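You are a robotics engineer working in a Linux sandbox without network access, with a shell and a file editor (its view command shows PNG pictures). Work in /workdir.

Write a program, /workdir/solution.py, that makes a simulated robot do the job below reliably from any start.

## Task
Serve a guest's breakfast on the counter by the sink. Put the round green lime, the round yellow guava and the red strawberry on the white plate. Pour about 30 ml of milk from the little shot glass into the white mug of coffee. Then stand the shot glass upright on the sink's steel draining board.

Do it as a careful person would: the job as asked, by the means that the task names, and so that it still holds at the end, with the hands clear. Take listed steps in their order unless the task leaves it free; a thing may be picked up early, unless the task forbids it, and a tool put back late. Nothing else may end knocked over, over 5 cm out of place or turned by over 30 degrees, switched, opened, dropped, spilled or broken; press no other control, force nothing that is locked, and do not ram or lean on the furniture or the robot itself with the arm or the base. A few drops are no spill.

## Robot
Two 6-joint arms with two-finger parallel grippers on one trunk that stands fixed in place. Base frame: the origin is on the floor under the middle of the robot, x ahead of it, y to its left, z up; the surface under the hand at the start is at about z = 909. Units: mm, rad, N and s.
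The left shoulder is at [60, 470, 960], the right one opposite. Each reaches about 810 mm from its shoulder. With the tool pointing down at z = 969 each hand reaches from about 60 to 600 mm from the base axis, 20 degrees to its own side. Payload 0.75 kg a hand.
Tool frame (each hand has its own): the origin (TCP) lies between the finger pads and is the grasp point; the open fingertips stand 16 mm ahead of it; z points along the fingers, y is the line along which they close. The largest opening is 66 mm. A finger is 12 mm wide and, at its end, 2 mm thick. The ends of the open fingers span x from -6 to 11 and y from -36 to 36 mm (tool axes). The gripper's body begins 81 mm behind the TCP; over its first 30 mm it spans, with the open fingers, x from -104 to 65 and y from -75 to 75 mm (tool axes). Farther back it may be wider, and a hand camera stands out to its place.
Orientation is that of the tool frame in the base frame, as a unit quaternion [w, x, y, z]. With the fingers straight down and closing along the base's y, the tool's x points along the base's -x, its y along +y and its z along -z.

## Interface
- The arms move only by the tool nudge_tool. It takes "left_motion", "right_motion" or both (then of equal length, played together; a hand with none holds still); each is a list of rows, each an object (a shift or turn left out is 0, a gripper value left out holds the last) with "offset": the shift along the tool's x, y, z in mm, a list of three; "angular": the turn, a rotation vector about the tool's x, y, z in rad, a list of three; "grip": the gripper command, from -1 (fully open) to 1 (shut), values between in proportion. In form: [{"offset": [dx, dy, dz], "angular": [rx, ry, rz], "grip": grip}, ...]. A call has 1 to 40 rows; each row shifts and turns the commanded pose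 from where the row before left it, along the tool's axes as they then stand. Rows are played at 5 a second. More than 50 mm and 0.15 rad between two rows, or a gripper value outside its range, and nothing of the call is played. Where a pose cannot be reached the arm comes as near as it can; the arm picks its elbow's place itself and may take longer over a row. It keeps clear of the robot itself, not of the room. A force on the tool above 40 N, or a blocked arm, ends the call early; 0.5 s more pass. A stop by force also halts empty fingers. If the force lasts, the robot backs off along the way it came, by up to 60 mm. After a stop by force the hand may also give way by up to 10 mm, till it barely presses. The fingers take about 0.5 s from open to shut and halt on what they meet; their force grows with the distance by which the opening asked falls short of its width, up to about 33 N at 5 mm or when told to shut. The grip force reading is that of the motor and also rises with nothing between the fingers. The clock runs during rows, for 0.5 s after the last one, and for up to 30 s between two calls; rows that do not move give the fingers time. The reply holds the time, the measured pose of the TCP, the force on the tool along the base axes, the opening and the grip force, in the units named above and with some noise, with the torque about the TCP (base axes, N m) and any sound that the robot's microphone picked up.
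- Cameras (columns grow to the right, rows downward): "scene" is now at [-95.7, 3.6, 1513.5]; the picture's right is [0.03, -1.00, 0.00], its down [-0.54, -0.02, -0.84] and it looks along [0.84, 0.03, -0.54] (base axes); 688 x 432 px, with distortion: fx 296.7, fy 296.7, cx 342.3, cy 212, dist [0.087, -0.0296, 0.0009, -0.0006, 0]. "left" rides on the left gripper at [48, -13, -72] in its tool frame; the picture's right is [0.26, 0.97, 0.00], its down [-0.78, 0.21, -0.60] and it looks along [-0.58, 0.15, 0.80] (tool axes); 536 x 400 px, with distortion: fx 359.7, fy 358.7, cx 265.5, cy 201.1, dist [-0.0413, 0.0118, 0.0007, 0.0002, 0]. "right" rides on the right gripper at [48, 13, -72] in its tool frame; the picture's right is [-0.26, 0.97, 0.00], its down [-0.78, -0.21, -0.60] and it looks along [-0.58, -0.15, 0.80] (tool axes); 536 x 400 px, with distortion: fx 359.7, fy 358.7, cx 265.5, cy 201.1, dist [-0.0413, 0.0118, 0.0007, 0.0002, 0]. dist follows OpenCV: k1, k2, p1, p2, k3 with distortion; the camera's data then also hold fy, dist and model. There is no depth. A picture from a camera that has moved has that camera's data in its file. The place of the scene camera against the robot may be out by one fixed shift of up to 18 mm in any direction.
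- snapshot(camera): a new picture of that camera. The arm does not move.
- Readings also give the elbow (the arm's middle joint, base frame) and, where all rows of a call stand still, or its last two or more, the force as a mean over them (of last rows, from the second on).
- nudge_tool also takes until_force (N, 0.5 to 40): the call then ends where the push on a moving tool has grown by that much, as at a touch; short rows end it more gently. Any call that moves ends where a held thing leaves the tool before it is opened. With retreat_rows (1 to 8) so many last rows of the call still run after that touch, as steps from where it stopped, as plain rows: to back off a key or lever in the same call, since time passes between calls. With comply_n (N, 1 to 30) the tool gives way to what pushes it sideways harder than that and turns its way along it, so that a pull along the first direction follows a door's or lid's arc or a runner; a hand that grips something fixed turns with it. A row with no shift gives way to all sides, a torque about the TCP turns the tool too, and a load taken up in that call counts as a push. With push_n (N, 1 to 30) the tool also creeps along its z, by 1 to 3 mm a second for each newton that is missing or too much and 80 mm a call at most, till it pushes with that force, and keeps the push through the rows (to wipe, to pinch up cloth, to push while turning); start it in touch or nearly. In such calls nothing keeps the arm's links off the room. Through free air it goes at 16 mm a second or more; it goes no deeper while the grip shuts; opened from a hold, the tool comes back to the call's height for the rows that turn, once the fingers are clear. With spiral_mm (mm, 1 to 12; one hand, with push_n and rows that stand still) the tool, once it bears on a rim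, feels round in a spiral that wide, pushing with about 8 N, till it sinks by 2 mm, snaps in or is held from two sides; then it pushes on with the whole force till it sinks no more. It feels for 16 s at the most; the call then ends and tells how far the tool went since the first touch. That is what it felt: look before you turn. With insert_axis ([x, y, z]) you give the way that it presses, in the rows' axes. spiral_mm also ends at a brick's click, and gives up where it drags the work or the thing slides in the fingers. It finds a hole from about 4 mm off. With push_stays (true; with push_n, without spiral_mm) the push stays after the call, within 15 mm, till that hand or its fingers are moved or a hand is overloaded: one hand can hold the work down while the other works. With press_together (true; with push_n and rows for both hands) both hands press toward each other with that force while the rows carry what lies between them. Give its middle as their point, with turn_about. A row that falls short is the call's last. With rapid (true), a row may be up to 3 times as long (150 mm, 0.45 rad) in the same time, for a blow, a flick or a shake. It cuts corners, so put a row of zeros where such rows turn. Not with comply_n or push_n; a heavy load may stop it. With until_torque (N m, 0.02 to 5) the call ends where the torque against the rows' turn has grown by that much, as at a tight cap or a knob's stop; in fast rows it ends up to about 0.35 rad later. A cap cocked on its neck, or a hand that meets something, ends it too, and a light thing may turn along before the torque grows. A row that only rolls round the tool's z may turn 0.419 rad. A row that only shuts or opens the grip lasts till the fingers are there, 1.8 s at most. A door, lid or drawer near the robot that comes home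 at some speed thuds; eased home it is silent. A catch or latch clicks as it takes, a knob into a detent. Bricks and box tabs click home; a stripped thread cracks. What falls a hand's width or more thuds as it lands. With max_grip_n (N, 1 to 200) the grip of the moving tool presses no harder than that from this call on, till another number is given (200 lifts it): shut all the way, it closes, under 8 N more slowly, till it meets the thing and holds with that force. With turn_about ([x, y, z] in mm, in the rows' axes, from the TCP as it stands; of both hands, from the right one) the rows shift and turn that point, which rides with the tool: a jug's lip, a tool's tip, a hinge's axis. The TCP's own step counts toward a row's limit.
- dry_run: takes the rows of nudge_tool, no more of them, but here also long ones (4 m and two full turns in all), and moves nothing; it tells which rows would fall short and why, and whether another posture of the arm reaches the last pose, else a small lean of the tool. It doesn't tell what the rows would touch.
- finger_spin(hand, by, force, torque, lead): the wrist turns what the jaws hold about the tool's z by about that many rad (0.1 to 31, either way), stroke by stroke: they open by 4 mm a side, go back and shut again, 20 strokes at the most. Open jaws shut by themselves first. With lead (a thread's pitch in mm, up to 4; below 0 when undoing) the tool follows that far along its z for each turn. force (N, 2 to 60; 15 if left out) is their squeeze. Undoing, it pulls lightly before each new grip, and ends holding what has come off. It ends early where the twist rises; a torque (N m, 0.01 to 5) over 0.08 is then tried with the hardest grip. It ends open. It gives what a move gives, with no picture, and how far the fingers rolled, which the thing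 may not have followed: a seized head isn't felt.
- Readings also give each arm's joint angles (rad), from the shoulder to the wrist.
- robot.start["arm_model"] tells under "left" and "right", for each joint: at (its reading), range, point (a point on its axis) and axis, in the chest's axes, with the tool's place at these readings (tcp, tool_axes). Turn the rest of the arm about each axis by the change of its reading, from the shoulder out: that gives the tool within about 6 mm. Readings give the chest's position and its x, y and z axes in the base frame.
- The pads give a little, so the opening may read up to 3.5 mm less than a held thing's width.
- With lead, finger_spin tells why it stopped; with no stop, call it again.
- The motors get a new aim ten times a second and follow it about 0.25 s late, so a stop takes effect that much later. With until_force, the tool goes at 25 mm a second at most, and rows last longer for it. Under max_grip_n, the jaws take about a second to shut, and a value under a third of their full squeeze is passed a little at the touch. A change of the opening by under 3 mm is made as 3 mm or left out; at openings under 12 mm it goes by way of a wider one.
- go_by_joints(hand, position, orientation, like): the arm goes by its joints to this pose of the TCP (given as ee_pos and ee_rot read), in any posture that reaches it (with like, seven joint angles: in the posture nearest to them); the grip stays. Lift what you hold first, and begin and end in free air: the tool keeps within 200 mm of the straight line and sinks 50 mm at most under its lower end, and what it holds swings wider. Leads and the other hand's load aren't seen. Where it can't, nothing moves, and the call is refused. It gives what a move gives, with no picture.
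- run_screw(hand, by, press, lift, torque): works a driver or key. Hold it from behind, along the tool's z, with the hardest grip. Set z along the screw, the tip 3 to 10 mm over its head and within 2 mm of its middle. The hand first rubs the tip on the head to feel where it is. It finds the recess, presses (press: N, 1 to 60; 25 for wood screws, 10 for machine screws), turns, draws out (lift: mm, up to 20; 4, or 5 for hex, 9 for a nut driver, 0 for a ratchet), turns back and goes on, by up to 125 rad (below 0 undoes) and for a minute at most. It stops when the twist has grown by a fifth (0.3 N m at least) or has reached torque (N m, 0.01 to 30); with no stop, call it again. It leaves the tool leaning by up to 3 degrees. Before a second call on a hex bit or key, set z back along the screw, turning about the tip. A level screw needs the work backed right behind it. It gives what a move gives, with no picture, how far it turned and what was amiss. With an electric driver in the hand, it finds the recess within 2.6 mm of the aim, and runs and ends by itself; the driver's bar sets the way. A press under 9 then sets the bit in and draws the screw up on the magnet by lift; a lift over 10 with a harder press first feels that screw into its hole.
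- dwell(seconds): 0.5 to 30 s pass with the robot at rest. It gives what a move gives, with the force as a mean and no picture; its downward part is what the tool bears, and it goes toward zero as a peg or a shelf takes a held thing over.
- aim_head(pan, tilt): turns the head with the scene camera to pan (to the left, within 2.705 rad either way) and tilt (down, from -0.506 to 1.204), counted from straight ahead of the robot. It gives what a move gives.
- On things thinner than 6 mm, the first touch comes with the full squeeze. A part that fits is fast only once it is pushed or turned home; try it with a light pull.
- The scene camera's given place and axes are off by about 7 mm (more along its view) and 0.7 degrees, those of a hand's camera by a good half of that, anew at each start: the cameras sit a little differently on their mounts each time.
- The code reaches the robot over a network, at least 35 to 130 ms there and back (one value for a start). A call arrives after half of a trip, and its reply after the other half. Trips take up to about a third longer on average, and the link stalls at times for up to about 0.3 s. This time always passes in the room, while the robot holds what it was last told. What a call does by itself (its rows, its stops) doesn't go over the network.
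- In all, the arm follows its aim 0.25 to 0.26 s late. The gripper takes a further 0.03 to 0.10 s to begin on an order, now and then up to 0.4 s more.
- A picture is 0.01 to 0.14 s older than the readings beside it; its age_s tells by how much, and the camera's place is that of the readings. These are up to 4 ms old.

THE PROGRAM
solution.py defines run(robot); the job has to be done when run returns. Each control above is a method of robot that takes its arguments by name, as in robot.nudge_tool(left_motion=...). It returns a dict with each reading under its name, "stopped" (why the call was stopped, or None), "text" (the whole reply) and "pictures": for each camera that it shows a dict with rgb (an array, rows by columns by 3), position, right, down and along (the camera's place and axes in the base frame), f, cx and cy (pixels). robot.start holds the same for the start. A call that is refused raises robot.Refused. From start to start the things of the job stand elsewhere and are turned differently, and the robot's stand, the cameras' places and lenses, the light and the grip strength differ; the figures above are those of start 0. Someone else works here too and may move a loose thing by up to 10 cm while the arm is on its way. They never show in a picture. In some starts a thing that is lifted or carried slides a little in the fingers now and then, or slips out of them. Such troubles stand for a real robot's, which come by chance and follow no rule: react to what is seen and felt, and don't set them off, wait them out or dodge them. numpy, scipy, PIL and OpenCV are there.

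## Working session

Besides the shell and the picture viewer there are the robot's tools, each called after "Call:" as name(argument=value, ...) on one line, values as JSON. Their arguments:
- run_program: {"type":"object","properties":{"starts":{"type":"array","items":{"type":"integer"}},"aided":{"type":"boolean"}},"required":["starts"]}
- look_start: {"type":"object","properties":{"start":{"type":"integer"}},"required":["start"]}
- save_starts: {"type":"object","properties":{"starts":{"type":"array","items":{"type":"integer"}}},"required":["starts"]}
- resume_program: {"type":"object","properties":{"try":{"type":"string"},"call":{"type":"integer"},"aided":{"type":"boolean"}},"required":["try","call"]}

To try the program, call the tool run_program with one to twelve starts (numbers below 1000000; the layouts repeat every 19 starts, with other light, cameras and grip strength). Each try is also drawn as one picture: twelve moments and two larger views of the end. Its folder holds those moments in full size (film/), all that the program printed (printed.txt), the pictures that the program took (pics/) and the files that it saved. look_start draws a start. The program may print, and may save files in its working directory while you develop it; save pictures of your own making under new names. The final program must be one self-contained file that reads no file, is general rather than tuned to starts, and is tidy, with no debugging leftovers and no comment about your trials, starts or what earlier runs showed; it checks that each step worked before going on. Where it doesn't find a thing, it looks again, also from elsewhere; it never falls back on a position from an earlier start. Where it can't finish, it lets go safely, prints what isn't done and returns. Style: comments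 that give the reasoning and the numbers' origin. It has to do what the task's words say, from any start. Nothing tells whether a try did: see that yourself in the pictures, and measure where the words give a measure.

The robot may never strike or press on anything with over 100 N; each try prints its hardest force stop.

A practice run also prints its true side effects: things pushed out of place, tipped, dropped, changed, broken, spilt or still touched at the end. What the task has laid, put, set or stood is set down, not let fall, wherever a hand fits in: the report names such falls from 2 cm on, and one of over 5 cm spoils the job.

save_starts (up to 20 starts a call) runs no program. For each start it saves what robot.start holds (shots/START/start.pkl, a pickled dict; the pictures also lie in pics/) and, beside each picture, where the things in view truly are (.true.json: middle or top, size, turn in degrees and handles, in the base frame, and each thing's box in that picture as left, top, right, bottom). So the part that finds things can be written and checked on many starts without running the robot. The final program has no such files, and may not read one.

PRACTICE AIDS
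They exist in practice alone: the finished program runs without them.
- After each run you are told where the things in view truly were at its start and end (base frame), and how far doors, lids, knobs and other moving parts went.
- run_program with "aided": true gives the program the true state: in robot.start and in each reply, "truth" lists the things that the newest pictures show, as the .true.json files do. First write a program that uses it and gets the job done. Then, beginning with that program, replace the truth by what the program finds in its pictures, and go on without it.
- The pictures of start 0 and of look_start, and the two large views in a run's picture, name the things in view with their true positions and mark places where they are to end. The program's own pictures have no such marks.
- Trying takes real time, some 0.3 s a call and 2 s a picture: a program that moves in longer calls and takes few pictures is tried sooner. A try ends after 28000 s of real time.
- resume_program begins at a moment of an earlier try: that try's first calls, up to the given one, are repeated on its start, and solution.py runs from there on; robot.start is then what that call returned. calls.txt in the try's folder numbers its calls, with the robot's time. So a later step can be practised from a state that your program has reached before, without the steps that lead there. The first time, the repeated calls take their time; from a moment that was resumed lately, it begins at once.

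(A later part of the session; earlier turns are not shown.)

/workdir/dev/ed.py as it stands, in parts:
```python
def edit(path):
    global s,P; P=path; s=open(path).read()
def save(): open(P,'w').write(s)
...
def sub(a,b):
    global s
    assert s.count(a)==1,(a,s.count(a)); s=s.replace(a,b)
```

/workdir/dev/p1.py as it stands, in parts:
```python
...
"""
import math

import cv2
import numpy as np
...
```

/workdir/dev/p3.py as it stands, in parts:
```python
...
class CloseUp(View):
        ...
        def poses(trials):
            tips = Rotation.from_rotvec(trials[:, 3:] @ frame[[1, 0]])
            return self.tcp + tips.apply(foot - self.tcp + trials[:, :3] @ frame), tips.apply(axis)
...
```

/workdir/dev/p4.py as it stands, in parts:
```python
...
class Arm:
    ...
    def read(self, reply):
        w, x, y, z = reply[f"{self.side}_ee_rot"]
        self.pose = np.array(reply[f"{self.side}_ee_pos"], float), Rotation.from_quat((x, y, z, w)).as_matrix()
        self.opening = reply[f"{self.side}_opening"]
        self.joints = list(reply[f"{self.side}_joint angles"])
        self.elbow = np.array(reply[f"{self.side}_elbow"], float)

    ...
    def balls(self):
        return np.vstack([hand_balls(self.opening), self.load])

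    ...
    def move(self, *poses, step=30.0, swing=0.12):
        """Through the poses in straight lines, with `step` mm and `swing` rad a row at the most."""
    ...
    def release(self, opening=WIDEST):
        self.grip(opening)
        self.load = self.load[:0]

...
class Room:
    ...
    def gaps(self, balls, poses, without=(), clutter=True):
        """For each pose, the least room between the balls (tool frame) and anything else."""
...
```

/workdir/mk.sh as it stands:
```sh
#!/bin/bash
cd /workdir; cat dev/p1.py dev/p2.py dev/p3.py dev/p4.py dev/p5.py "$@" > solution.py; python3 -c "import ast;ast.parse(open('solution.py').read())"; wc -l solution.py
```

```bash
cd /workdir && sed -n 1,360p dev/p5.py
```

```text
# ---------------------------------------------------------------------------------------------
# Looking over the counter

class Lookout:
    """Keeps the room up to date from the scene camera, and learns how far that camera is off."""

    HEAD = ((0.0, 0.75), (0.3, 0.55), (-0.3, 0.95))       # pan and tilt; the first centres the counter

    def __init__(self, robot, room, left, right):
        self.robot, self.room, self.left, self.right = robot, room, left, right
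        self.scale_shift = None       # along the camera's view, from the plate's seeming size
        self.level_shift = np.zeros(3)            # over the counter, from what the hands measure
        self.not_glass = []
        self.boards = []              # sights of the board, less the level shift: it is fixed
        self.trust_anew()

    def trust_anew(self):
        """Counts all that is known of the camera's error as one vote, beside those to come."""
        self.votes = [self.level_shift]

    def measured(self, name, foot):
        """Takes a hand camera's place for a thing, and moves all else by the error that it shows."""
        error = on_counter(foot) - self.room.at[name]
        if np.linalg.norm(error) < 35:        # a larger one is no camera's: the thing was moved
            self.votes.append(self.level_shift + error)
            change = np.median(self.votes, axis=0) - self.level_shift
            self.level_shift = self.level_shift + change
            self.room.shift(change)
        self.room.at[name] = on_counter(foot)

    def scene(self, hidden=()):
        picture = self.robot.snapshot(camera="scene")["pictures"]["scene"]
        if self.scale_shift is None:
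            scene = Scene(picture)
            plate = scene.things().get("plate")
            if plate is None:
                return scene
            too_high = (scene.eye[2] - COUNTER - PLATE_HEIGHT) * (1 - PLATE_SEEMS / scene.plate_rim(plate)[1])
            self.scale_shift = np.clip(too_high, -35, 35) * np.array([0.8, 0.0, -1.0])
        return Scene(picture, self.scale_shift + self.level_shift, hidden)

    def past(self, arm):
        """A scene picture in which the forearm, the hand and its load are marked as hiding things."""
        (tcp, hand), balls = arm.pose, arm.balls()
        forearm = np.c_[line(tcp - WRIST_TO_TCP * hand[:, 2], arm.elbow, 9), np.full(9, 32.0)]
        return self.scene(np.vstack([np.c_[tcp + balls[:, :3] @ hand.T, balls[:, 3]], forearm]))

    def park(self, arm):
        if len(arm.load):             # on the way the hand turns, which would empty a glass
            raise Trouble(f"the {arm.side} hand is not empty")
        if np.linalg.norm(arm.goal[0] - arm.home[0]) > 5:
            if self.room.clutter is None:     # at the start both hands are high above everything
                arm.move(arm.home)
            else:
                self.room.travel(arm, arm.home, room=30.0, step=45.0)
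        arm.regain()

    def survey(self, *wanted):
        """Finds everything anew with the hands parked, and looks on while a wanted thing is missing."""
        room, found = self.room, {}
        self.park(self.left)
        self.park(self.right)
        for pan, tilt in self.HEAD:
            self.robot.aim_head(pan=pan, tilt=tilt)
            scene = self.scene()
            things = scene.things(self.not_glass)
            if not found:
                room.bottles = scene.bottles()
                known = [(foot, FRUITS[name][0] / 2 + 2, FRUITS[name][2])
                         for name, foot in things.items() if name in FRUITS]
                known += [(things["plate"], PLATE_RADIUS + 3, PLATE_HEIGHT)] if "plate" in things else []
                room.clutter, room.clutter_shift = scene.clutter(known), np.zeros(3)
            if "board" in things:
                self.boards.append(things["board"] - self.level_shift)
            if self.boards:
                found["board"] = np.median(self.boards[:5], axis=0) + self.level_shift
            if "mug" in things and "mug" not in found:
                room.handle = scene.handle(things["mug"])
            room.at = found = {**things, **found}
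            if all(name in found for name in wanted):
                return
        self.robot.aim_head(pan=self.HEAD[0][0], tilt=self.HEAD[0][1])
        self.search_from_above([name for name in wanted if name in FRUITS])

    def search_from_above(self, fruits):
        """Looks behind things for fruit, with the right hand's camera along the counter's front edge."""
        room, arm = self.room, self.right
        for y in (-130.0, -370.0, -610.0):
            if all(name in room.at for name in fruits):
                break
            room.travel(arm, (np.array([230.0, y, 1200.0]), arm.home[1]), step=45.0)
            room.at = {**Scene(arm.picture(), white=arm.white).fruits(room.at.get("plate")), **room.at}


# ---------------------------------------------------------------------------------------------
# The fruit

class FruitServer:
    GRIP = {"lime": 6, "guava": 6, "strawberry": 4}      # N; soft food keeps a dent from 7 on
    # Where each goes on the plate, in degrees: the first farthest from the incoming hand, and the
    # small one in front, where the others do not hide it.
    PLACE = {"lime": 95, "guava": -25, "strawberry": -145}
    SPREAD = 33.0                     # from the plate's middle: 57 mm between two fruits' middles
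    CARRY = PLATE_HEIGHT + 15         # the fruit's underside on the way: it has not far to fall
    # The two looks on the way down, from the grasp in tool axes: both have the fruit in mid-picture.
    FAR, NEAR = np.array([60.0, 12.0, -100.0]), np.array([25.0, 0.0, -50.0])
    TRIES = 5

    def __init__(self, arm, room, lookout):
        self.arm, self.room, self.lookout = arm, room, lookout

    def missing(self):
        """The fruits that the last look has not shown well inside the plate's rim."""
        return [name for name in FRUITS
                if name not in self.room.at or not self.room.on_plate(self.room.at[name], 25.0)]

    def serve(self):
        """Serves fruit by fruit, with a look over the counter before each and after the last."""
        tries = dict.fromkeys(FRUITS, 0)
        while True:
            self.lookout.survey("plate", *FRUITS)
            to_do = [name for name in self.missing() if name in self.room.at and tries[name] < self.TRIES]
            if not to_do or "plate" not in self.room.at:
                return
            name = to_do[0]
            tries[name] += 1
            try:
                self.pick(name)
                self.place(name)
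            except Trouble as trouble:
                print(f"Looking for the {name} again: {trouble}.")
                self.let_go()

    def let_go(self):
        """Lowers what the hand may still hold as far as there is room, and draws the open hand back."""
        arm, room = self.arm, self.room
        if len(arm.load) and arm.opening > 15:
            spot = arm.goal[0] + arm.goal[1] @ arm.load[0, :3]
            poses = [self.held_over(spot, arm.goal[1], room.floor(spot) + h) for h in range(3, 150, 6)]
            arm.move(poses[int(np.argmax(room.gaps(arm.balls(), poses, ["plate"]) > 0))], step=10.0)
        arm.release()
        arm.move(shifted(arm.goal, 20 * UP - 50 * arm.goal[1][:, 2]), step=15.0)
        arm.regain()
        arm.wait(2.0)                 # what has slipped comes to rest

    def hands(self, spot):
        """Ways to point the hand at a spot, each with its cost: plumb and straight out is best."""
        for pitch in np.radians((90, 75, 62)):
            for swing in np.radians(range(-90, 91, 15)):
                yield (tool_axes(self.arm.heading_to(spot) + swing, pitch),
                       2 * abs(swing) + 8 * (math.pi / 2 - pitch))

    def grasp(self, name, hand):
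        """The fruit's middle goes 3 mm ahead of the TCP, or so far that the tips clear the counter by 5."""
        foot, half = self.room.at[name], FRUITS[name][2] / 2
        middle = on_counter(foot, self.room.floor(foot) + half)
        return middle - hand @ (PAD + (0, 0, max(3.0, 21 - half))), hand

    def choose_grasp(self, name, long_way=None):
        """The hand's axes that keep 15 mm from the neighbours and close across the fruit's long way.

        The costs count in mm of missing room.
        """
        foot, (length, width, _) = self.room.at[name], FRUITS[name]
        without = [name, "plate"] if self.room.on_plate(foot) else [name]

        def cost(hand, awkward):
            pose = self.grasp(name, hand)
            poses = [pose, shifted(pose, -25 * hand[:, 2]), shifted(pose, hand @ self.NEAR)]
            gap = self.room.gaps(hand_balls(WIDEST), poses, without).min()
            skew = 0 if long_way is None else (hand[:, 1] @ level(long_way)) ** 2
            return (awkward + max(15 - gap, 0) + 60 * (length / width - 1) * skew
                    + 300 * strain(self.arm.side, poses + [shifted(pose, 45 * UP)]))
        return min(self.hands(foot), key=lambda way: cost(*way))[0]

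    def sight(self, name, within):
        """Measures the fruit's place anew with the hand's camera. Returns its long way."""
        foot = self.room.at[name]
        seen = self.arm.look().fruit(name, foot, self.room.floor(foot))
        if seen is None or apart(seen[0], foot) > within:
            raise Trouble("it is not where it was")
        self.room.at[name] = seen[0]
        return seen[1]

    def pick(self, name):
        """Closes in by three looks; each leaves an error of about a tenth of its distance."""
        arm, room = self.arm, self.room
        from_afar = room.at[name]
        hand = self.choose_grasp(name)
        room.travel(arm, shifted(self.grasp(name, hand), hand @ self.FAR), step=45.0)
        hand = self.choose_grasp(name, self.sight(name, 60.0))
        room.travel(arm, shifted(self.grasp(name, hand), hand @ self.NEAR), room=8.0)
        self.sight(name, 25.0)
        arm.move(shifted(self.grasp(name, hand), -32 * hand[:, 2]), self.grasp(name, hand), step=12.0)
        for _ in range(3):
            arm.settle()
            self.sight(name, 15.0)
            if apart(self.grasp(name, hand)[0], arm.pose[0]) < 3.5:
                break
            arm.move(self.grasp(name, hand), step=5.0)
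        foot, room.at[name] = room.at[name], from_afar
        self.lookout.measured(name, foot)
        arm.grip(0.0, self.GRIP[name])
        self.check_hold(name)
        half = FRUITS[name][2] / 2
        middle = (on_counter(foot, room.floor(foot) + half) - arm.pose[0]) @ arm.pose[1]
        arm.load = np.array([[middle[0], 0.0, middle[2], half]])
        del room.at[name]

    def check_hold(self, name):
        """The opening must suit the fruit: the pads give by 3.5 mm, and its ends are narrower."""
        length, width, _ = FRUITS[name]
        if not width - 11 < self.arm.opening < length + 4:
            raise Trouble(f"the fingers are {self.arm.opening:.0f} mm apart")

    def sag(self, name):
        """How much lower than at the grasp the held fruit seems to the hand's camera."""
        arm = self.arm
        middle = arm.pose[0] + arm.pose[1] @ arm.load[0, :3]
        view = arm.look()
        seen = view.fruit(name, middle, middle[2] - COUNTER - arm.load[0, 3])
        if seen is None:
            return 0.0
        # A lower fruit lies on a steeper ray, which comes down to the old height nearer to the camera.
        return (apart(view.eye, middle) / apart(view.eye, seen[0]) - 1) * (view.eye[2] - middle[2])

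    def held_over(self, spot, hand, height):
        """The pose that holds the fruit with its underside this high above the spot."""
        return on_counter(spot, height + self.arm.load[0, 3]) - hand @ self.arm.load[0, :3], hand

    def choose_place(self, name):
        """The spot on the plate and the hand's axes that leave the opening fingers 8 mm of room."""
        arm, plate = self.arm, self.room.at["plate"]
        balls = np.vstack([hand_balls(arm.opening + 12), arm.load + (0, 0, 0, 3)])
        ways = []
        for swing in (0, 30, -30, 60, -60, 90, -90, 120, -120, 180):
            spot = plate + self.SPREAD * level(math.radians(self.PLACE[name] + swing))
            for hand, awkward in self.hands(spot):
                poses = [self.held_over(spot, hand, h) for h in (PLATE_FLOOR, self.CARRY)]
                gap = self.room.gaps(balls, poses, ["plate"]).min()
                rolling = 3 * np.linalg.norm(turn_of(arm.goal[1].T @ hand))
                ways.append((awkward + rolling + abs(swing) / 10 + 2 * max(8 - gap, 0)
                             + 300 * strain(arm.side, poses), spot, hand))
        return min(ways, key=lambda way: way[0])[1:]

    def carry_to_plate(self, name):
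        """Brings the fruit over its spot, and sees that the plate is still under it."""
        arm, room = self.arm, self.room
        lifted = arm.goal
        for looks in range(4):
            self.check_hold(name)
            spot, hand = self.choose_place(name)
            room.travel(arm, self.held_over(spot, hand, self.CARRY), room=10.0)
            plate = self.lookout.past(arm).plate(round_about(room.at["plate"]))
            # A plate that was just seen from aside and does not show now is right under the hand.
            if looks > 0 if plate is None else apart(plate, room.at["plate"]) < 15:
                return spot, hand
            room.travel(arm, lifted, room=10.0)       # out of the way of a clear look
            scene = self.lookout.past(arm)
            plate = scene.plate(round_about(room.at["plate"]))
            if plate is None:
                break
            room.at["plate"] = scene.plate_rim(plate)[0]
            room.at.update({other: foot for other, foot in scene.fruits(plate).items() if other != name})
        raise Trouble("the plate is not where it was")

    def place(self, name):
        arm, room = self.arm, self.room
        arm.move(shifted(arm.goal, self.CARRY * UP), step=12.0)
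        spot, hand = self.carry_to_plate(name)
        slid = float(np.clip(self.sag(name), 0.0, 15.0))
        self.check_hold(name)
        # 3 mm of air: the hand's height is not known better, and a press would dent the fruit.
        arm.move(self.held_over(spot, hand, PLATE_FLOOR + 3 + slid), step=10.0)
        arm.settle(3.0)
        arm.release(arm.opening + 12)
        room.at[name] = spot
        arm.move(shifted(arm.goal, -55 * hand[:, 2]), step=15.0)
        arm.grip(WIDEST)


# ---------------------------------------------------------------------------------------------
# The milk

def milk_up_to(height):
    """Millilitres in the upright glass: a cone's frustum."""
    a, b = glass_radius(GLASS_FLOOR) - GLASS_WALL, glass_radius(height) - GLASS_WALL
    return math.pi * (height - GLASS_FLOOR) * (a * a + a * b + b * b) / 3000


def milk_kept_at(tilt):
    """Millilitres that the tilted glass holds below its lip, summed over slices across its axis."""
    z = np.linspace(GLASS_FLOOR, GLASS_HEIGHT, 200)
    r = glass_radius(z) - GLASS_WALL
    dry = np.clip((r[-1] - (GLASS_HEIGHT - z) / math.tan(tilt)) / r, -1, 1)
    return float(np.mean(r * r * (np.arccos(dry) - dry * np.sqrt(1 - dry * dry)))) * (z[-1] - z[0]) / 1000


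def tilt_that_keeps(ml):
    tilts = np.radians(np.arange(88.0, 1.0, -1.0))
    return float(np.interp(ml, [milk_kept_at(t) for t in tilts], tilts))


def evenly(poses, swing):
    """Poses along `poses`, as few as keep each turn between them within `swing`, equally spaced."""
    turns = np.cumsum([0.0] + [np.linalg.norm(turn_of(a[1].T @ b[1])) for a, b in zip(poses, poses[1:])])
    result = []
    for angle in np.linspace(0, turns[-1], math.ceil(turns[-1] / swing) + 1):
        i = min(int(np.searchsorted(turns, angle, side="right")) - 1, len(poses) - 2)
        share = (angle - turns[i]) / max(turns[i + 1] - turns[i], 1e-9)
        (a, hand_a), (b, hand_b) = poses[i], poses[i + 1]
        result.append((a + share * (b - a), hand_a @ turn(share * turn_of(hand_a.T @ hand_b))))
    return result


class MilkServer:
    WANTED, CLOSE_ENOUGH = 30.0, 2.5  # ml; a level is read to about 1 ml
    PITCH = math.radians(45)          # of the fingers; the hand's camera then looks level at the glass
    # The glass lies flat on the pads half way between the TCP and the fingertips. They take it above
    # its centre of mass, at about 37 mm when full, and so low that the camera sees all the milk.
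    ON_PADS, GRIP_HEIGHT, GRIP = PAD + (0, 0, 8), 45.0, 25        # tool frame; mm above the foot; N
    GENTLY = 8.0                      # mm a row, or 40 mm/s, for carrying: the milk is 10 mm from the rim
    # The fingers may catch a sliding glass as late as at its rim, 35 mm on; so that much room is kept
    # under its foot, and 7 mm for the arm's sag, over the mug and on the way down to the counter.
    SLIDE = GLASS_HEIGHT - GRIP_HEIGHT + 7
    HOVER = MUG_HEIGHT + SLIDE
    FIT = 0.48                        # a glass fits with 0.55 to 0.75, other white things with less
    # Spreads for CloseUp.glass: round a firm hold, and round one where it has slid down or swung.
    FIRM, SLID = (1.2, 1.0, 4.0, 0.05, 0.03), (3.0, 1.0, 9.0, 0.18, 0.03)
    TRIES = 8

    def __init__(self, arm, room, lookout):
        self.arm, self.room, self.lookout = arm, room, lookout
        self.foot = self.axis = None  # of the held glass, in the tool frame
        self.plumb_error, self.height_error = np.zeros(3), 0.0
        self.picked_at = self.let_go_at = None
        self.full = self.left = 0.0   # ml in the glass before the first pour, and now
        self.style = None             # of pouring: see `tilted`
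        self.begun = self.unread = False          # there was a pour; one since the level was read
        self.last_tilt = None         # of that pour, if it was carried through
        self.tilt_error = math.radians(1.7)       # the milk heaps up by about 1 mm behind the lip
        self.tipping = self.loose = self.stands = False
        self.doubts = 0               # how often the glass could not be made out in the fingers

    def poured(self):
        return self.full - self.left

    def serve(self):
        """Picks, pours and stands the glass. After a trouble it begins with a new look and grip."""
        for tries_left in range(self.TRIES, 0, -1):
            try:
                if tries_left < self.TRIES:
                    self.recover()
                self.pick()
                if tries_left > 2:    # the last tries are kept for standing the glass, poured or not
                    self.pour()
                self.stand()
                if self.poured() > self.WANTED - 2 * self.CLOSE_ENOUGH or tries_left <= 3:
```

```bash
cd /workdir && sed -n 361,700p dev/p5.py; cat dev/ed.py dev/brief.sh
```

```text
                    return
                print("Taking the glass again: standing, it shows that too little is poured.")
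            except Trouble as trouble:
                print(f"Trying again with the glass: {trouble}.")
        self.recover()

    def recover(self):
        """Empties the hand: a glass that it still has is righted and set down where it was taken."""
        arm = self.arm
        if self.foot is not None:
            foot = arm.goal[0] + arm.goal[1] @ self.foot
            if self.holds():
                height = self.HOVER if self.tipping else self.foot_height() + 10
                arm.move(self.upright(foot, height, heading_of(arm.goal[1][:, 2])), swing=0.149)
                self.tipping = False
                arm.regain()
                self.set_down(self.picked_at)
                return
            self.foot, self.let_go_at = None, on_counter(foot)
            arm.move(shifted(arm.goal, 30 * UP), step=12.0)       # opening here could brush its rim
        arm.release()
        arm.move(self.drawn_back(arm.goal, 50), step=12.0)
        arm.regain()

    # Picking it up

    def grasp(self, foot, heading):
        hand = tool_axes(heading, self.PITCH)
        return foot + self.GRIP_HEIGHT * UP - hand @ self.ON_PADS, hand

    @staticmethod
    def drawn_back(pose, by):
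        """The hand comes and goes on a slope of 30 degrees, which keeps the whole glass in view."""
        return shifted(pose, by * (0.5 * UP - 0.87 * level(heading_of(pose[1][:, 2]))))

    def choose_heading(self, foot):
        """The heading, as straight out from the shoulder as may be, that leaves the hand 25 mm of room."""
        def cost(swing):
            pose = self.grasp(foot, self.arm.heading_to(foot) + swing)
            poses = [self.drawn_back(pose, by) for by in range(0, 126, 25)]
            gap = self.room.gaps(hand_balls(WIDEST), poses, ["glass"], False).min()
            return (8 * abs(swing) + max(25 - gap, 0)
                    + 300 * strain(self.arm.side, poses + [shifted(pose, 110 * UP)]))
        return self.arm.heading_to(foot) + min(np.radians(range(-80, 81, 10)), key=cost)

    def filled(self):
        """The height up to which there is surely milk, for telling the glass from other things."""
        return 22.0 if self.begun else 50.0

    def sight(self, foot, spread):
        """Measures the standing glass, within about `spread` of this foot: its foot, axis and level."""
        view = self.arm.look()
        seen, axis, fit = view.glass(foot, UP, (spread, spread, 4.0, 0.06, 0.06), self.filled())
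        if fit < self.FIT or apart(seen, foot) > 3 * spread:
            raise Trouble("it is not where it was")
        return seen, axis, view.milk_level(seen, axis)

    def find(self):
        """Brings the hand before the glass, with the fingertips still above its rim."""
        room, lookout = self.room, self.lookout
        if self.let_go_at is None:
            lookout.survey("mug", "glass", "board")
        else:                         # nearly empty, it would hardly show from afar
            lookout.survey("mug", "board")
            room.at["glass"], self.let_go_at = self.let_go_at, None
        unseen = [name for name in ("mug", "glass", "board") if name not in room.at]
        if unseen:
            lookout.not_glass.clear()
            raise Trouble(f"the {unseen[0]} does not show")
        foot = room.at["glass"]
        lookout.not_glass = [*lookout.not_glass[-1:], foot]       # till the hand's camera has seen it
        heading = self.choose_heading(foot)
        room.travel(self.arm, self.drawn_back(self.grasp(foot, heading), 125), step=45.0)
        foot, _, height = self.sight(foot, 14.0)
        lookout.not_glass.clear()
        return foot, heading, height

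    def pick(self):
        arm, room = self.arm, self.room
        foot, heading, from_afar = self.find()
        arm.move(self.drawn_back(self.grasp(foot, heading), 50), step=15.0)
        foot, _, height = self.sight(foot, 7.0)
        heights = [from_afar, height]
        for _ in range(3):
            arm.move(self.grasp(foot, heading), step=10.0)
            arm.settle()
            foot, axis, height = self.sight(foot, 4.0)
            heights.append(height)
            off = self.grasp(foot, heading)[0] - arm.pose[0]
            if math.hypot(off[0], off[1]) < 4.0 and -6.0 < off[2] < 3.0:      # rather high than low
                break
        heights = [height for height in heights if height is not None]
        if not heights:
            raise Trouble("the milk's level does not show")
        self.note_level(np.median(heights))
        self.lookout.trust_anew()     # this hand's own error counts for half from here on
        self.lookout.measured("glass", foot)
        self.picked_at, self.style = room.at.pop("glass"), None
        arm.grip(0.0, self.GRIP)
        self.note_hold(foot, axis)
        self.loose = self.stands = False
        self.check_hold(0.0)          # the closing fingers have centred it
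        # While it stands on the counter its true pose is known, and with it what the hand is off by.
        self.plumb_error = (UP - arm.pose[1] @ self.axis) @ arm.pose[1]
        self.height_error = COUNTER - (arm.pose[0] + arm.pose[1] @ self.foot)[2]
        arm.move(shifted(arm.goal, 25 * UP), step=self.GENTLY)
        self.check_hold()

    def holds(self):
        return 27 < self.arm.opening < 42     # 33 to 40 mm of glass, less what the pads give

    def foot_height(self):
        return (self.arm.goal[0] + self.arm.goal[1] @ self.foot)[2] - COUNTER + self.height_error

    def sits_well(self):
        """It may slide by 12 mm and swing by 16 degrees, but not creep out to the fingertips."""
        from_pads = self.foot + self.GRIP_HEIGHT * self.axis - self.ON_PADS
        outward, swing = np.cross((0, 1, 0), self.axis), math.asin(-self.axis[2]) - self.PITCH
        return abs(from_pads @ self.axis) < 12 and from_pads @ outward < 6 and abs(swing) < math.radians(16)

    def note_hold(self, foot, axis):
        tcp, hand = self.arm.pose
        self.foot, self.axis = (foot - tcp) @ hand, axis @ hand
        self.arm.load = np.array([(*(self.foot + h * self.axis), GLASS_RIM) for h in (-3, 17, 40, 63)])

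    def check_hold(self, noise=4.0):
        """Measures how the glass sits in the fingers, and notes a change of more than `noise` mm.

        Returns the milk's level, or None. A glass that is not made out counts as loose; from the
        third such doubt on, the feel of the fingers has to do.
        """
        arm = self.arm
        if not self.holds():
            raise Trouble(f"the fingers are {arm.opening:.0f} mm apart")
        view, (tcp, hand) = arm.look(), arm.pose
        was = tcp + hand @ self.foot, hand @ self.axis
        foot, axis, fit = view.glass(*was, self.FIRM, self.filled())
        if fit < self.FIT + 0.07:
            other = view.glass(was[0] - 10 * was[1], was[1], self.SLID, self.filled())
            foot, axis, fit = other if other[2] > fit + 0.04 else (foot, axis, fit)
        if fit < self.FIT:
            self.doubts += 1
            self.loose |= self.doubts < 3
        elif np.linalg.norm(foot - was[0]) > noise:
            self.note_hold(foot, axis)
            self.loose |= not self.sits_well()
        return view.milk_level(foot, axis) if fit > self.FIT else None

    def error_shown(self, height):
        """By how much the last pour's tilt was less than meant, if it has left this level."""
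        return self.last_tilt - tilt_that_keeps(milk_up_to(height))

    def note_level(self, height):
        self.left = milk_up_to(height)
        if not self.begun:
            self.full = self.left
        if self.last_tilt is not None:
            self.tilt_error = float(np.clip(self.error_shown(height), -0.1, 0.17))
        self.unread, self.last_tilt = False, None

    # Pouring

    def upright(self, spot, height, heading):
        """The pose that holds the glass plumb with its foot this high above the spot."""
        hand = tool_axes(heading, self.PITCH)
        hand = turn(np.cross(hand @ unit(self.axis + self.plumb_error), UP)) @ hand
        return on_counter(spot, height - self.height_error) - hand @ self.foot, hand

    def tilted(self, style, tilt, gap=18.0):
        """The pose that holds the glass at this tilt with its lip over the mug, `gap` clear of the rim.

        The style is the hand's heading, the sense in which its wrist rolls, and by how much it nods
        first. The roll does most of the work, as that joint alone turns briskly with the lip at rest.
        """
        heading, sense, nod = style
        mug = self.room.at["mug"]
        hand = self.upright(mug, 0.0, heading)[1]
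        # What the hand is off by lies partly before the roll joint and partly behind it: half each.
        axis = unit(self.axis + self.plumb_error / 2)
        plumb = hand @ axis
        # Rolling swings the glass round a cone, whose last 6 degrees of tilt would come too slowly.
        nod = min(np.clip(nod, -tilt, tilt), 2 * math.acos(-axis[2]) - math.radians(6) - tilt)
        hand = turn(nod * np.cross(UP, level(heading))) @ hand

        def beyond(roll):
            return math.cos(tilt) - plumb @ hand @ turn((0, 0, sense * roll)) @ axis
        if beyond(0.0) < 0:
            hand = hand @ turn((0, 0, sense * (brentq(beyond, 0.0, 2.8) if beyond(2.8) > 0 else 2.8)))
        up = turn(np.cross(plumb, UP)) @ hand @ axis
        way = level(heading_of(up) if tilt > 0.01 else heading)
        # The lip goes past the mug's middle, since the first milk runs back along the steep wall.
        past = float(np.interp(math.degrees(tilt), (45, 70), (14.0, 5.0)))
        cos, sin = math.cos(tilt), max(math.sin(tilt), 0.01)
        # Either the foot is over the rim, or it hangs outside and the wall must clear the rim.
        height = min(GLASS_HEIGHT * cos + gap, ((MUG_RADIUS + past) * cos + gap) / sin)
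        lip = on_counter(mug, MUG_HEIGHT + height - self.height_error) + past * way
        middle = lip - GLASS_RIM * (cos * way - sin * UP) - GLASS_HEIGHT / 2 * up
        return middle - hand @ (self.foot + GLASS_HEIGHT / 2 * self.axis), hand

    def choose_style(self):
        """The style that the arm reaches with ease and that keeps 35 mm from the bottles."""
        arm, mug = self.arm, self.room.at["mug"]

        def cost(style):
            heading, sense, nod = style
            poses = [self.tilted(style, tilt) for tilt in np.radians((0, 15, 30, 50, 65, 80))]
            gap = self.room.gaps(arm.balls(), poses, ["mug"], False).min()
            return (15 * abs(heading - arm.heading_to(mug)) + 3 * (sense < 0) - 20 * nod
                    + max(35 - gap, 0) + 300 * strain(arm.side, poses))
        return min(((arm.heading_to(mug) + swing, sense, nod) for swing in np.radians(range(-30, 31, 10))
                    for sense in (1, -1) for nod in np.radians((5, -5, -15))), key=cost)

    def over_mug(self):
        return self.upright(self.room.at["mug"], self.HOVER, self.style[0])

    def see_mug(self):
        return self.lookout.past(self.arm).mug(round_about(self.room.at["mug"]), self.room.at.get("plate"))

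    def hover(self):
        """Brings the glass upright over the mug, and sees that the mug is still under it."""
        arm, room = self.arm, self.room
        for _ in range(4):
            if not self.loose:
                self.style = self.style or self.choose_style()
                room.travel(arm, self.over_mug(), room=15.0, step=self.GENTLY)
                arm.settle(4.0)
                self.check_hold()
            if self.loose:
                raise Trouble("it does not sit in the fingers as it was taken")
            mug = self.see_mug()
            if mug is not None and apart(mug, room.at["mug"]) < 10:
                return
            if mug is None:           # out of the way of a clear look
                aside = self.upright(room.at["board"], self.HOVER, arm.heading_to(room.at["board"]))
                room.travel(arm, aside, room=15.0, step=self.GENTLY)
                mug = self.see_mug()
            if mug is None:
                break
            room.at["mug"], self.style = mug, None
        raise Trouble("the mug is not where it was")

    def tip(self, tilt):
        """Tips the glass and rights it, nearly as fast as rows may turn: a slow stream clings."""
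        arm, tilts = self.arm, np.linspace(0.0, tilt, 30)
        self.tipping = self.begun = self.unread = True
        arm.move(*evenly([self.tilted(self.style, t) for t in tilts], 0.135), swing=0.149)
        arm.wait(0.8)                 # the stream runs dry
        self.last_tilt = tilt
        back = evenly([self.tilted(self.style, t, gap=22.0) for t in tilts[::-1]], 0.135)
        arm.move(*back[1:], self.over_mug(), swing=0.149)
        self.tipping = False
        arm.wait(1.0)                 # the milk comes to rest

    def pour(self):
        """Pours by tilt, which sets what stays in the glass, and reads the level after each pour.

        The tilt may be 2 degrees off, or 2.5 ml, and too much cannot be taken back, so the first pour
        aims a little short. What it leaves tells the tilt's error, and the next makes up the rest.
        """
        for pours in range(5):
            if self.unread:
                height = self.check_hold()
                # A level that is 5 degrees' worth from what the tilt lets expect is probably misread.
                if (height is None or self.last_tilt is None
                        or abs(self.error_shown(height) - self.tilt_error) > math.radians(5)):
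                    raise Trouble("the milk's level is in doubt")
                self.note_level(height)
            if self.poured() > self.WANTED - self.CLOSE_ENOUGH or pours == 4:
                return
            self.hover()
            short = 1.5 if self.poured() < 10 else 0.0
            self.tip(tilt_that_keeps(self.full - self.WANTED + short) + self.tilt_error)

    # Standing it

    def choose_spot(self):
        """The board's middle, or up to 40 mm from it where a neighbour stands too near."""
        def cost(spot):
            pose = self.grasp(spot, self.choose_heading(spot))
            gap = self.room.gaps(np.vstack([hand_balls(WIDEST), self.arm.load]), [pose], clutter=False)[0]
            return max(30 - gap, 0) + apart(spot, self.room.at["board"]) / 4
        return min((self.room.at["board"] + (x, y, 0) for x in (0, -40, 40) for y in (0, -25, 25)), key=cost)

    def set_down(self, spot):
        """Lowers the glass onto the spot, lets go and draws back. Returns where its foot stands."""
        arm, room = self.arm, self.room
        heading = self.choose_heading(spot)
        # Across first and then straight down, which clears the mug even if it has just been moved.
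        for height in (max(self.foot_height(), self.SLIDE), self.SLIDE):
            room.travel(arm, self.upright(spot, height, heading), room=15.0, step=2 * self.GENTLY)
        self.check_hold()
        height = self.SLIDE if self.loose else 12     # a loose glass may hang lower than it seems
        arm.move(self.upright(spot, height, heading), step=self.GENTLY)
        # The force reading drowns in friction, but the soft arm stays behind when the foot touches.
        behind = arm.pose[0][2] - arm.goal[0][2]
        for _ in range(int(height / 3) + 5):
            arm.move(shifted(arm.goal, -3 * UP))
            if arm.pose[0][2] - arm.goal[0][2] > behind + 4:
                break
        foot = on_counter(arm.pose[0] + arm.pose[1] @ self.foot)
        arm.release(arm.opening + 8)  # a little first: the glass settles between the fingers
        self.foot, self.let_go_at, room.at["glass"] = None, foot, foot
        arm.grip(WIDEST)
        arm.move(self.drawn_back(arm.goal, 80), step=12.0)
        return foot

    def stand(self):
        """Stands the glass on the board, sees it upright there, and reads its level once more."""
        foot = self.set_down(self.choose_spot())
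        height = self.sight(foot - self.height_error * UP, 7.0)[2]
        self.stands = True
        if height is not None and not self.unread:
            self.note_level(height)


# ---------------------------------------------------------------------------------------------

def run(robot):
    room = Room()
    left, right = Arm(robot, "left"), Arm(robot, "right")
    lookout = Lookout(robot, room, left, right)
    fruit, milk = FruitServer(right, room, lookout), MilkServer(left, room, lookout)
    # The second round of the fruit parks both hands and sees that the plate is still as it should be.
    for step in (fruit.serve, milk.serve, fruit.serve):
        try:
            step()
        except Trouble as trouble:
            print(f"Giving up a step: {trouble}.")
    not_done = [f"the {name} is not seen on the plate" for name in fruit.missing()]
    if abs(milk.poured() - milk.WANTED) > 2 * milk.CLOSE_ENOUGH:
        not_done.append(f"{milk.poured():.0f} ml of milk are poured, not {milk.WANTED:.0f}")
    if not milk.stands:
        not_done.append("the glass is not seen standing on the draining board")
    if not_done:
        print("Not done: " + "; ".join(not_done) + ".")
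    else:
        print(f"Breakfast is served, with {milk.poured():.0f} ml of milk in the coffee.")
def edit(path):
    global s,P; P=path; s=open(path).read()
def save(): open(P,'w').write(s)
def rep(a,b,new):
    global s
    i=s.index(a); j=s.index(b,i); s=s[:i]+new+s[j:]
def sub(a,b):
    global s
    assert s.count(a)==1,(a,s.count(a)); s=s.replace(a,b)
#!/bin/bash
# brief notes of a run
for d in runs/$(printf %03d $1)_start${2:-*}; do echo "== $d"; grep -v "see \|scene plate\|scene mug\|survey\|grip right\|sag" $d/notes.txt | sed -e 's/glass err .* tool/gl/' -e 's/read-true [^ ]* //' -e 's/ tcp .* off/ off/' | cut -c1-${W:-110}; done
```

```bash
cd /workdir && python3 - <<'E'
exec(open('dev/ed.py').read())
edit('dev/p5.py')
sub('''            arm.move(poses[int(np.argmax(room.gaps(arm.balls(), poses, ["plate"]) > 0))], step=10.0)
        arm.release()
''','''            lowest = poses[int(np.argmax(room.gaps(arm.balls(), poses, ["plate"]) > 0))]
            with suppress(Trouble):   # a stop on the way down means that the fruit rests on something
                arm.move(lowest, step=10.0)
        arm.release()
''')
save()
edit('dev/p1.py')
sub('import math\n','import math\nfrom contextlib import suppress\n')
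save()
E
./mk.sh dev/wrap.py
```

```text
1670 solution.py
```

Call:
run_program(starts=[36,44,45,46,47,48], aided=true)

```text
start 36: the program ran to its end; ended at 206 s after 162 calls; force stops 0; side effects: none; picture: runs/032_start36/film.png
truly, at the start (base frame, mm): strawberry middle [556.0, -436.0, 937.0], turned -57.0 degrees; side plate top [531.0, -60.0, 931.0], turned 180.0 degrees; guava middle [568.0, -276.0, 946.0], turned 44.0 degrees; lime middle [490.0, -340.0, 944.0], turned 161.0 degrees; shot glass middle [500.0, 100.0, 963.0], turned -8.0 degrees; coffee mug middle [554.0, 215.0, 967.0], turned 92.0 degrees; draining board top [610.0, 335.0, 923.0], turned -90.0 degrees; sponge middle [550.0, -590.0, 939.0]; large plate dial middle [672.0, -365.0, 974.0], turned to 0.0 degrees (shut 0.0, open 240.0); hot plate plug middle [680.0, -546.0, 940.0], turned 104.0 degrees
truly, at the end (base frame, mm): strawberry middle [510.0, -81.0, 945.0], turned 24.0 degrees; side plate top [531.0, -60.0, 931.0], turned 180.0 degrees; guava middle [545.0, -99.0, 954.0], turned 111.0 degrees; lime middle [506.0, -26.0, 952.0], turned 105.0 degrees; shot glass middle [624.0, 338.0, 963.0], turned -68.0 degrees; coffee mug middle [554.0, 215.0, 967.0], turned 92.0 degrees; draining board top [610.0, 335.0, 923.0], turned -90.0 degrees; sponge middle [550.0, -590.0, 939.0]; large plate dial middle [672.0, -365.0, 974.0], turned to 0.0 degrees (shut 0.0, open 240.0); hot plate plug middle [680.0, -546.0, 940.0], turned 104.0 degrees
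truly, parts that move: large plate dial turns from 0 (shut) to 240 (open) degrees: 0 at the start, 0 to 0 on the way, 0 at the end; small plate dial turns from 0 (shut) to 240 (open) degrees: 0 at the start, 0 to 0 on the way, 0 at the end; coffee maker lid turns from 0 (shut) to 88 (open) degrees: -0 at the start, -0 to -0 on the way, -0 at the end; tap spout turns from -60 (shut) to 45 (open) degrees: 0 at the start, 0 to 0 on the way, 0 at the end; cold tap turns from 0 (shut) to 120 (open) degrees: 0 at the start, 0 to 0 on the way, 0 at the end
Trying again with the glass: the milk's level is in doubt.
Breakfast is served, with 30 ml of milk in the coffee.

start 44: the program ran to its end; ended at 147 s after 115 calls; force stops 0; side effects: none; picture: runs/032_start44/film.png
truly, at the start (base frame, mm): strawberry middle [449.0, -466.0, 937.0], turned 76.0 degrees; side plate top [440.0, -200.0, 931.0], turned -90.0 degrees; guava middle [455.0, -370.0, 946.0], turned -88.0 degrees; lime middle [383.0, -389.0, 944.0], turned 27.0 degrees; shot glass middle [383.0, 10.0, 963.0], turned -47.0 degrees; coffee mug middle [511.0, -47.0, 967.0], turned 1.0 degrees; draining board top [510.0, 235.0, 923.0], turned -90.0 degrees; side plate middle [440.0, -200.0, 935.0], turned -90.0 degrees; small plate dial middle [572.0, -255.0, 974.0], turned to 0.0 degrees (shut 0.0, open 240.0); large plate dial middle [572.0, -465.0, 974.0], turned to 0.0 degrees (shut 0.0, open 240.0); lid middle [605.0, 147.0, 1158.0], turned -115.0 degrees
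truly, at the end (base frame, mm): strawberry middle [418.0, -216.0, 945.0], turned 52.0 degrees; side plate top [440.0, -200.0, 931.0], turned -90.0 degrees; guava middle [471.0, -214.0, 954.0], turned -86.0 degrees; lime middle [435.0, -163.0, 952.0], turned 37.0 degrees; shot glass middle [512.0, 236.0, 963.0], turned -7.0 degrees; coffee mug middle [511.0, -47.0, 967.0], turned 1.0 degrees; draining board top [510.0, 235.0, 923.0], turned -90.0 degrees; large plate dial middle [572.0, -465.0, 974.0], turned to 0.0 degrees (shut 0.0, open 240.0); sponge middle [450.0, -690.0, 939.0]; side plate middle [440.0, -200.0, 935.0], turned -90.0 degrees; small plate dial middle [572.0, -255.0, 974.0], turned to 0.0 degrees (shut 0.0, open 240.0); hot plate plug middle [580.0, -647.0, 940.0], turned 104.0 degrees; lid middle [605.0, 147.0, 1158.0], turned -115.0 degrees
truly, parts that move: small plate dial turns from 0 (shut) to 240 (open) degrees: 0 at the start, 0 to 0 on the way, 0 at the end; large plate dial turns from 0 (shut) to 240 (open) degrees: 0 at the start, 0 to 0 on the way, 0 at the end; coffee maker lid turns from 0 (shut) to 88 (open) degrees: -0 at the start, -0 to -0 on the way, -0 at the end; tap spout turns from -60 (shut) to 45 (open) degrees: 0 at the start, 0 to 0 on the way, 0 at the end
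Breakfast is served, with 29 ml of milk in the coffee.

start 45: the program ran to its end; ended at 158 s after 140 calls; force stops 0; side effects: none; picture: runs/032_start45/film.png
truly, at the start (base frame, mm): strawberry middle [360.0, -437.0, 937.0], turned 15.0 degrees; side plate top [390.0, -100.0, 931.0], turned -90.0 degrees; guava middle [382.0, -342.0, 946.0], turned -14.0 degrees; lime middle [387.0, -244.0, 944.0], turned -153.0 degrees; shot glass middle [420.0, 208.0, 963.0], turned -85.0 degrees; coffee mug middle [374.0, 94.0, 967.0], turned -64.0 degrees; draining board top [460.0, 335.0, 923.0], turned -90.0 degrees; side plate middle [390.0, -100.0, 935.0], turned -90.0 degrees; lid middle [555.0, 247.0, 1158.0], turned -115.0 degrees; small plate dial middle [522.0, -155.0, 974.0], turned to 0.0 degrees (shut 0.0, open 240.0); water bottle middle [555.0, 247.0, 1043.0], turned -115.0 degrees; large plate dial middle [522.0, -365.0, 974.0], turned to 0.0 degrees (shut 0.0, open 240.0); lid middle [562.0, 172.0, 1158.0], turned -85.0 degrees; water bottle middle [562.0, 172.0, 1043.0], turned -85.0 degrees
truly, at the end (base frame, mm): strawberry middle [355.0, -106.0, 947.0], turned 2.0 degrees; side plate top [390.0, -100.0, 931.0], turned -90.0 degrees; guava middle [394.0, -134.0, 954.0], turned 40.0 degrees; lime middle [398.0, -75.0, 952.0], turned -156.0 degrees; shot glass middle [459.0, 337.0, 963.0], turned -49.0 degrees; coffee mug middle [374.0, 94.0, 967.0], turned -64.0 degrees; draining board top [460.0, 335.0, 923.0], turned -90.0 degrees; sponge middle [400.0, -590.0, 939.0]; large plate dial middle [522.0, -365.0, 974.0], turned to 0.0 degrees (shut 0.0, open 240.0); hot plate plug middle [530.0, -547.0, 940.0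], turned 104.0 degrees; lid middle [555.0, 247.0, 1158.0], turned -115.0 degrees; water bottle middle [555.0, 247.0, 1043.0], turned -115.0 degrees; lid middle [562.0, 172.0, 1158.0], turned -85.0 degrees; water bottle middle [562.0, 172.0, 1043.0], turned -85.0 degrees; small plate dial middle [522.0, -155.0, 974.0], turned to 0.0 degrees (shut 0.0, open 240.0); side plate middle [390.0, -100.0, 935.0], turned -90.0 degrees
truly, parts that move: small plate dial turns from 0 (shut) to 240 (open) degrees: 0 at the start, 0 to 0 on the way, 0 at the end; large plate dial turns from 0 (shut) to 240 (open) degrees: 0 at the start, 0 to 0 on the way, 0 at the end
Trying again with the glass: the milk's level is in doubt.
Not done: 36 ml of milk are poured, not 30.

start 46: the program ran to its end; ended at 204 s after 163 calls; force stops 0; side effects: none; picture: runs/032_start46/film.png
truly, at the start (base frame, mm): strawberry middle [477.0, -478.0, 937.0], turned -69.0 degrees; side plate top [533.0, -112.0, 931.0], turned 4.0 degrees; guava middle [609.0, -328.0, 946.0], turned -125.0 degrees; lime middle [495.0, -280.0, 944.0], turned -14.0 degrees; shot glass middle [594.0, 164.0, 963.0], turned -51.0 degrees; coffee mug middle [567.0, 54.0, 967.0], turned 6.0 degrees; draining board top [610.0, 335.0, 923.0], turned -90.0 degrees; side plate middle [533.0, -112.0, 935.0], turned 4.0 degrees
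truly, at the end (base frame, mm): strawberry middle [510.0, -125.0, 945.0], turned 31.0 degrees; side plate top [533.0, -112.0, 931.0], turned 4.0 degrees; guava middle [565.0, -124.0, 954.0], turned -134.0 degrees; lime middle [503.0, -71.0, 952.0], turned 120.0 degrees; shot glass middle [611.0, 339.0, 963.0], turned -34.0 degrees; coffee mug middle [567.0, 54.0, 967.0], turned 6.0 degrees; draining board top [610.0, 335.0, 923.0], turned -90.0 degrees; sponge middle [550.0, -590.0, 939.0]; large plate dial middle [672.0, -365.0, 974.0], turned to 0.0 degrees (shut 0.0, open 240.0); hot plate plug middle [680.0, -547.0, 940.0], turned 104.0 degrees
truly, parts that move: large plate dial turns from 0 (shut) to 240 (open) degrees: 0 at the start, 0 to 0 on the way, 0 at the end; small plate dial turns from 0 (shut) to 240 (open) degrees: 0 at the start, 0 to 0 on the way, 0 at the end; coffee maker lid turns from 0 (shut) to 88 (open) degrees: -0 at the start, -0 to -0 on the way, -0 at the end; tap spout turns from -60 (shut) to 45 (open) degrees: 0 at the start, 0 to 0 on the way, 0 at the end
Trying again with the glass: it does not sit in the fingers as it was taken.
Breakfast is served, with 32 ml of milk in the coffee.

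start 47: the program ran to its end; ended at 136 s after 117 calls; force stops 0; side effects: none; picture: runs/032_start47/film.png
truly, at the start (base frame, mm): strawberry middle [328.0, -436.0, 937.0], turned 108.0 degrees; side plate top [377.0, -115.0, 931.0], turned -2.0 degrees; guava middle [444.0, -419.0, 946.0], turned -168.0 degrees; lime middle [398.0, -267.0, 944.0], turned 162.0 degrees; shot glass middle [388.0, 159.0, 963.0], turned -122.0 degrees; coffee mug middle [457.0, 50.0, 967.0], turned 0.0 degrees; draining board top [460.0, 285.0, 923.0], turned -90.0 degrees; side plate middle [377.0, -115.0, 935.0], turned -2.0 degrees; small plate dial middle [522.0, -205.0, 974.0], turned to 0.0 degrees (shut 0.0, open 240.0); lid middle [555.0, 197.0, 1158.0], turned -115.0 degrees; water bottle middle [555.0, 197.0, 1043.0], turned -115.0 degrees; large plate dial middle [522.0, -415.0, 974.0], turned to 0.0 degrees (shut 0.0, open 240.0); lid middle [562.0, 122.0, 1158.0], turned -85.0 degrees; tap spout middle [737.0, 546.0, 1097.0], turned to 0.0 degrees (shut -60.0, open 45.0)
truly, at the end (base frame, mm): strawberry middle [336.0, -120.0, 947.0], turned -153.0 degrees; side plate top [377.0, -115.0, 931.0], turned -2.0 degrees; guava middle [392.0, -141.0, 954.0], turned -173.0 degrees; lime middle [371.0, -85.0, 952.0], turned 171.0 degrees; shot glass middle [471.0, 287.0, 963.0], turned -102.0 degrees; coffee mug middle [457.0, 50.0, 967.0], turned 0.0 degrees; draining board top [460.0, 285.0, 923.0], turned -90.0 degrees; large plate dial middle [522.0, -415.0, 974.0], turned to 0.0 degrees (shut 0.0, open 240.0); sponge middle [400.0, -640.0, 939.0]; hot plate plug middle [530.0, -597.0, 940.0], turned 104.0 degrees; lid middle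 [555.0, 197.0, 1158.0], turned -115.0 degrees; small plate dial middle [522.0, -205.0, 974.0], turned to 0.0 degrees (shut 0.0, open 240.0); water bottle middle [555.0, 197.0, 1043.0], turned -115.0 degrees; side plate middle [377.0, -115.0, 935.0], turned -2.0 degrees; hot plate middle [640.0, -300.0, 957.0], turned -90.0 degrees; lid middle [562.0, 122.0, 1158.0], turned -85.0 degrees
truly, parts that move: small plate dial turns from 0 (shut) to 240 (open) degrees: 0 at the start, 0 to 0 on the way, 0 at the end; large plate dial turns from 0 (shut) to 240 (open) degrees: 0 at the start, 0 to 0 on the way, 0 at the end; tap spout turns from -60 (shut) to 45 (open) degrees: 0 at the start, 0 to 0 on the way, 0 at the end; coffee maker lid turns from 0 (shut) to 88 (open) degrees: -0 at the start, -0 to -0 on the way, -0 at the end
Breakfast is served, with 28 ml of milk in the coffee.

start 48: the program ran to its end; ended at 143 s after 121 calls; force stops 0; side effects: none; picture: runs/032_start48/film.png
truly, at the start (base frame, mm): strawberry middle [457.0, -371.0, 937.0], turned 129.0 degrees; side plate top [425.0, -91.0, 931.0], turned 6.0 degrees; guava middle [504.0, -247.0, 946.0], turned 79.0 degrees; lime middle [430.0, -230.0, 944.0], turned 1.0 degrees; shot glass middle [457.0, 207.0, 963.0], turned -141.0 degrees; coffee mug middle [445.0, 92.0, 967.0], turned -18.0 degrees; draining board top [510.0, 335.0, 923.0], turned -90.0 degrees; sponge middle [450.0, -590.0, 939.0]; large plate dial middle [572.0, -365.0, 974.0], turned to 0.0 degrees (shut 0.0, open 240.0); hot plate plug middle [580.0, -546.0, 940.0], turned 104.0 degrees; lid middle [605.0, 247.0, 1158.0], turned -115.0 degrees; water bottle middle [605.0, 247.0, 1043.0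], turned -115.0 degrees; lid middle [612.0, 172.0, 1158.0], turned -85.0 degrees
truly, at the end (base frame, mm): strawberry middle [397.0, -106.0, 945.0], turned -139.0 degrees; side plate top [425.0, -91.0, 931.0], turned 7.0 degrees; guava middle [442.0, -114.0, 954.0], turned 125.0 degrees; lime middle [422.0, -62.0, 952.0], turned -1.0 degrees; shot glass middle [508.0, 334.0, 963.0], turned -126.0 degrees; coffee mug middle [445.0, 92.0, 967.0], turned -18.0 degrees; draining board top [510.0, 335.0, 923.0], turned -90.0 degrees; sponge middle [450.0, -590.0, 939.0]; large plate dial middle [572.0, -365.0, 974.0], turned to 0.0 degrees (shut 0.0, open 240.0); hot plate plug middle [580.0, -546.0, 940.0], turned 104.0 degrees; lid middle [605.0, 247.0, 1158.0], turned -115.0 degrees; water bottle middle [605.0, 247.0, 1043.0], turned -115.0 degrees; lid middle [612.0, 172.0, 1158.0], turned -85.0 degrees
truly, parts that move: large plate dial turns from 0 (shut) to 240 (open) degrees: 0 at the start, 0 to 0 on the way, 0 at the end; small plate dial turns from 0 (shut) to 240 (open) degrees: 0 at the start, 0 to 0 on the way, 0 at the end; coffee maker lid turns from 0 (shut) to 88 (open) degrees: -0 at the start, -0 to -0 on the way, -0 at the end; tap spout turns from -60 (shut) to 45 (open) degrees: 0 at the start, 0 to 0 on the way, 0 at the end
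Breakfast is served, with 28 ml of milk in the coffee.
```

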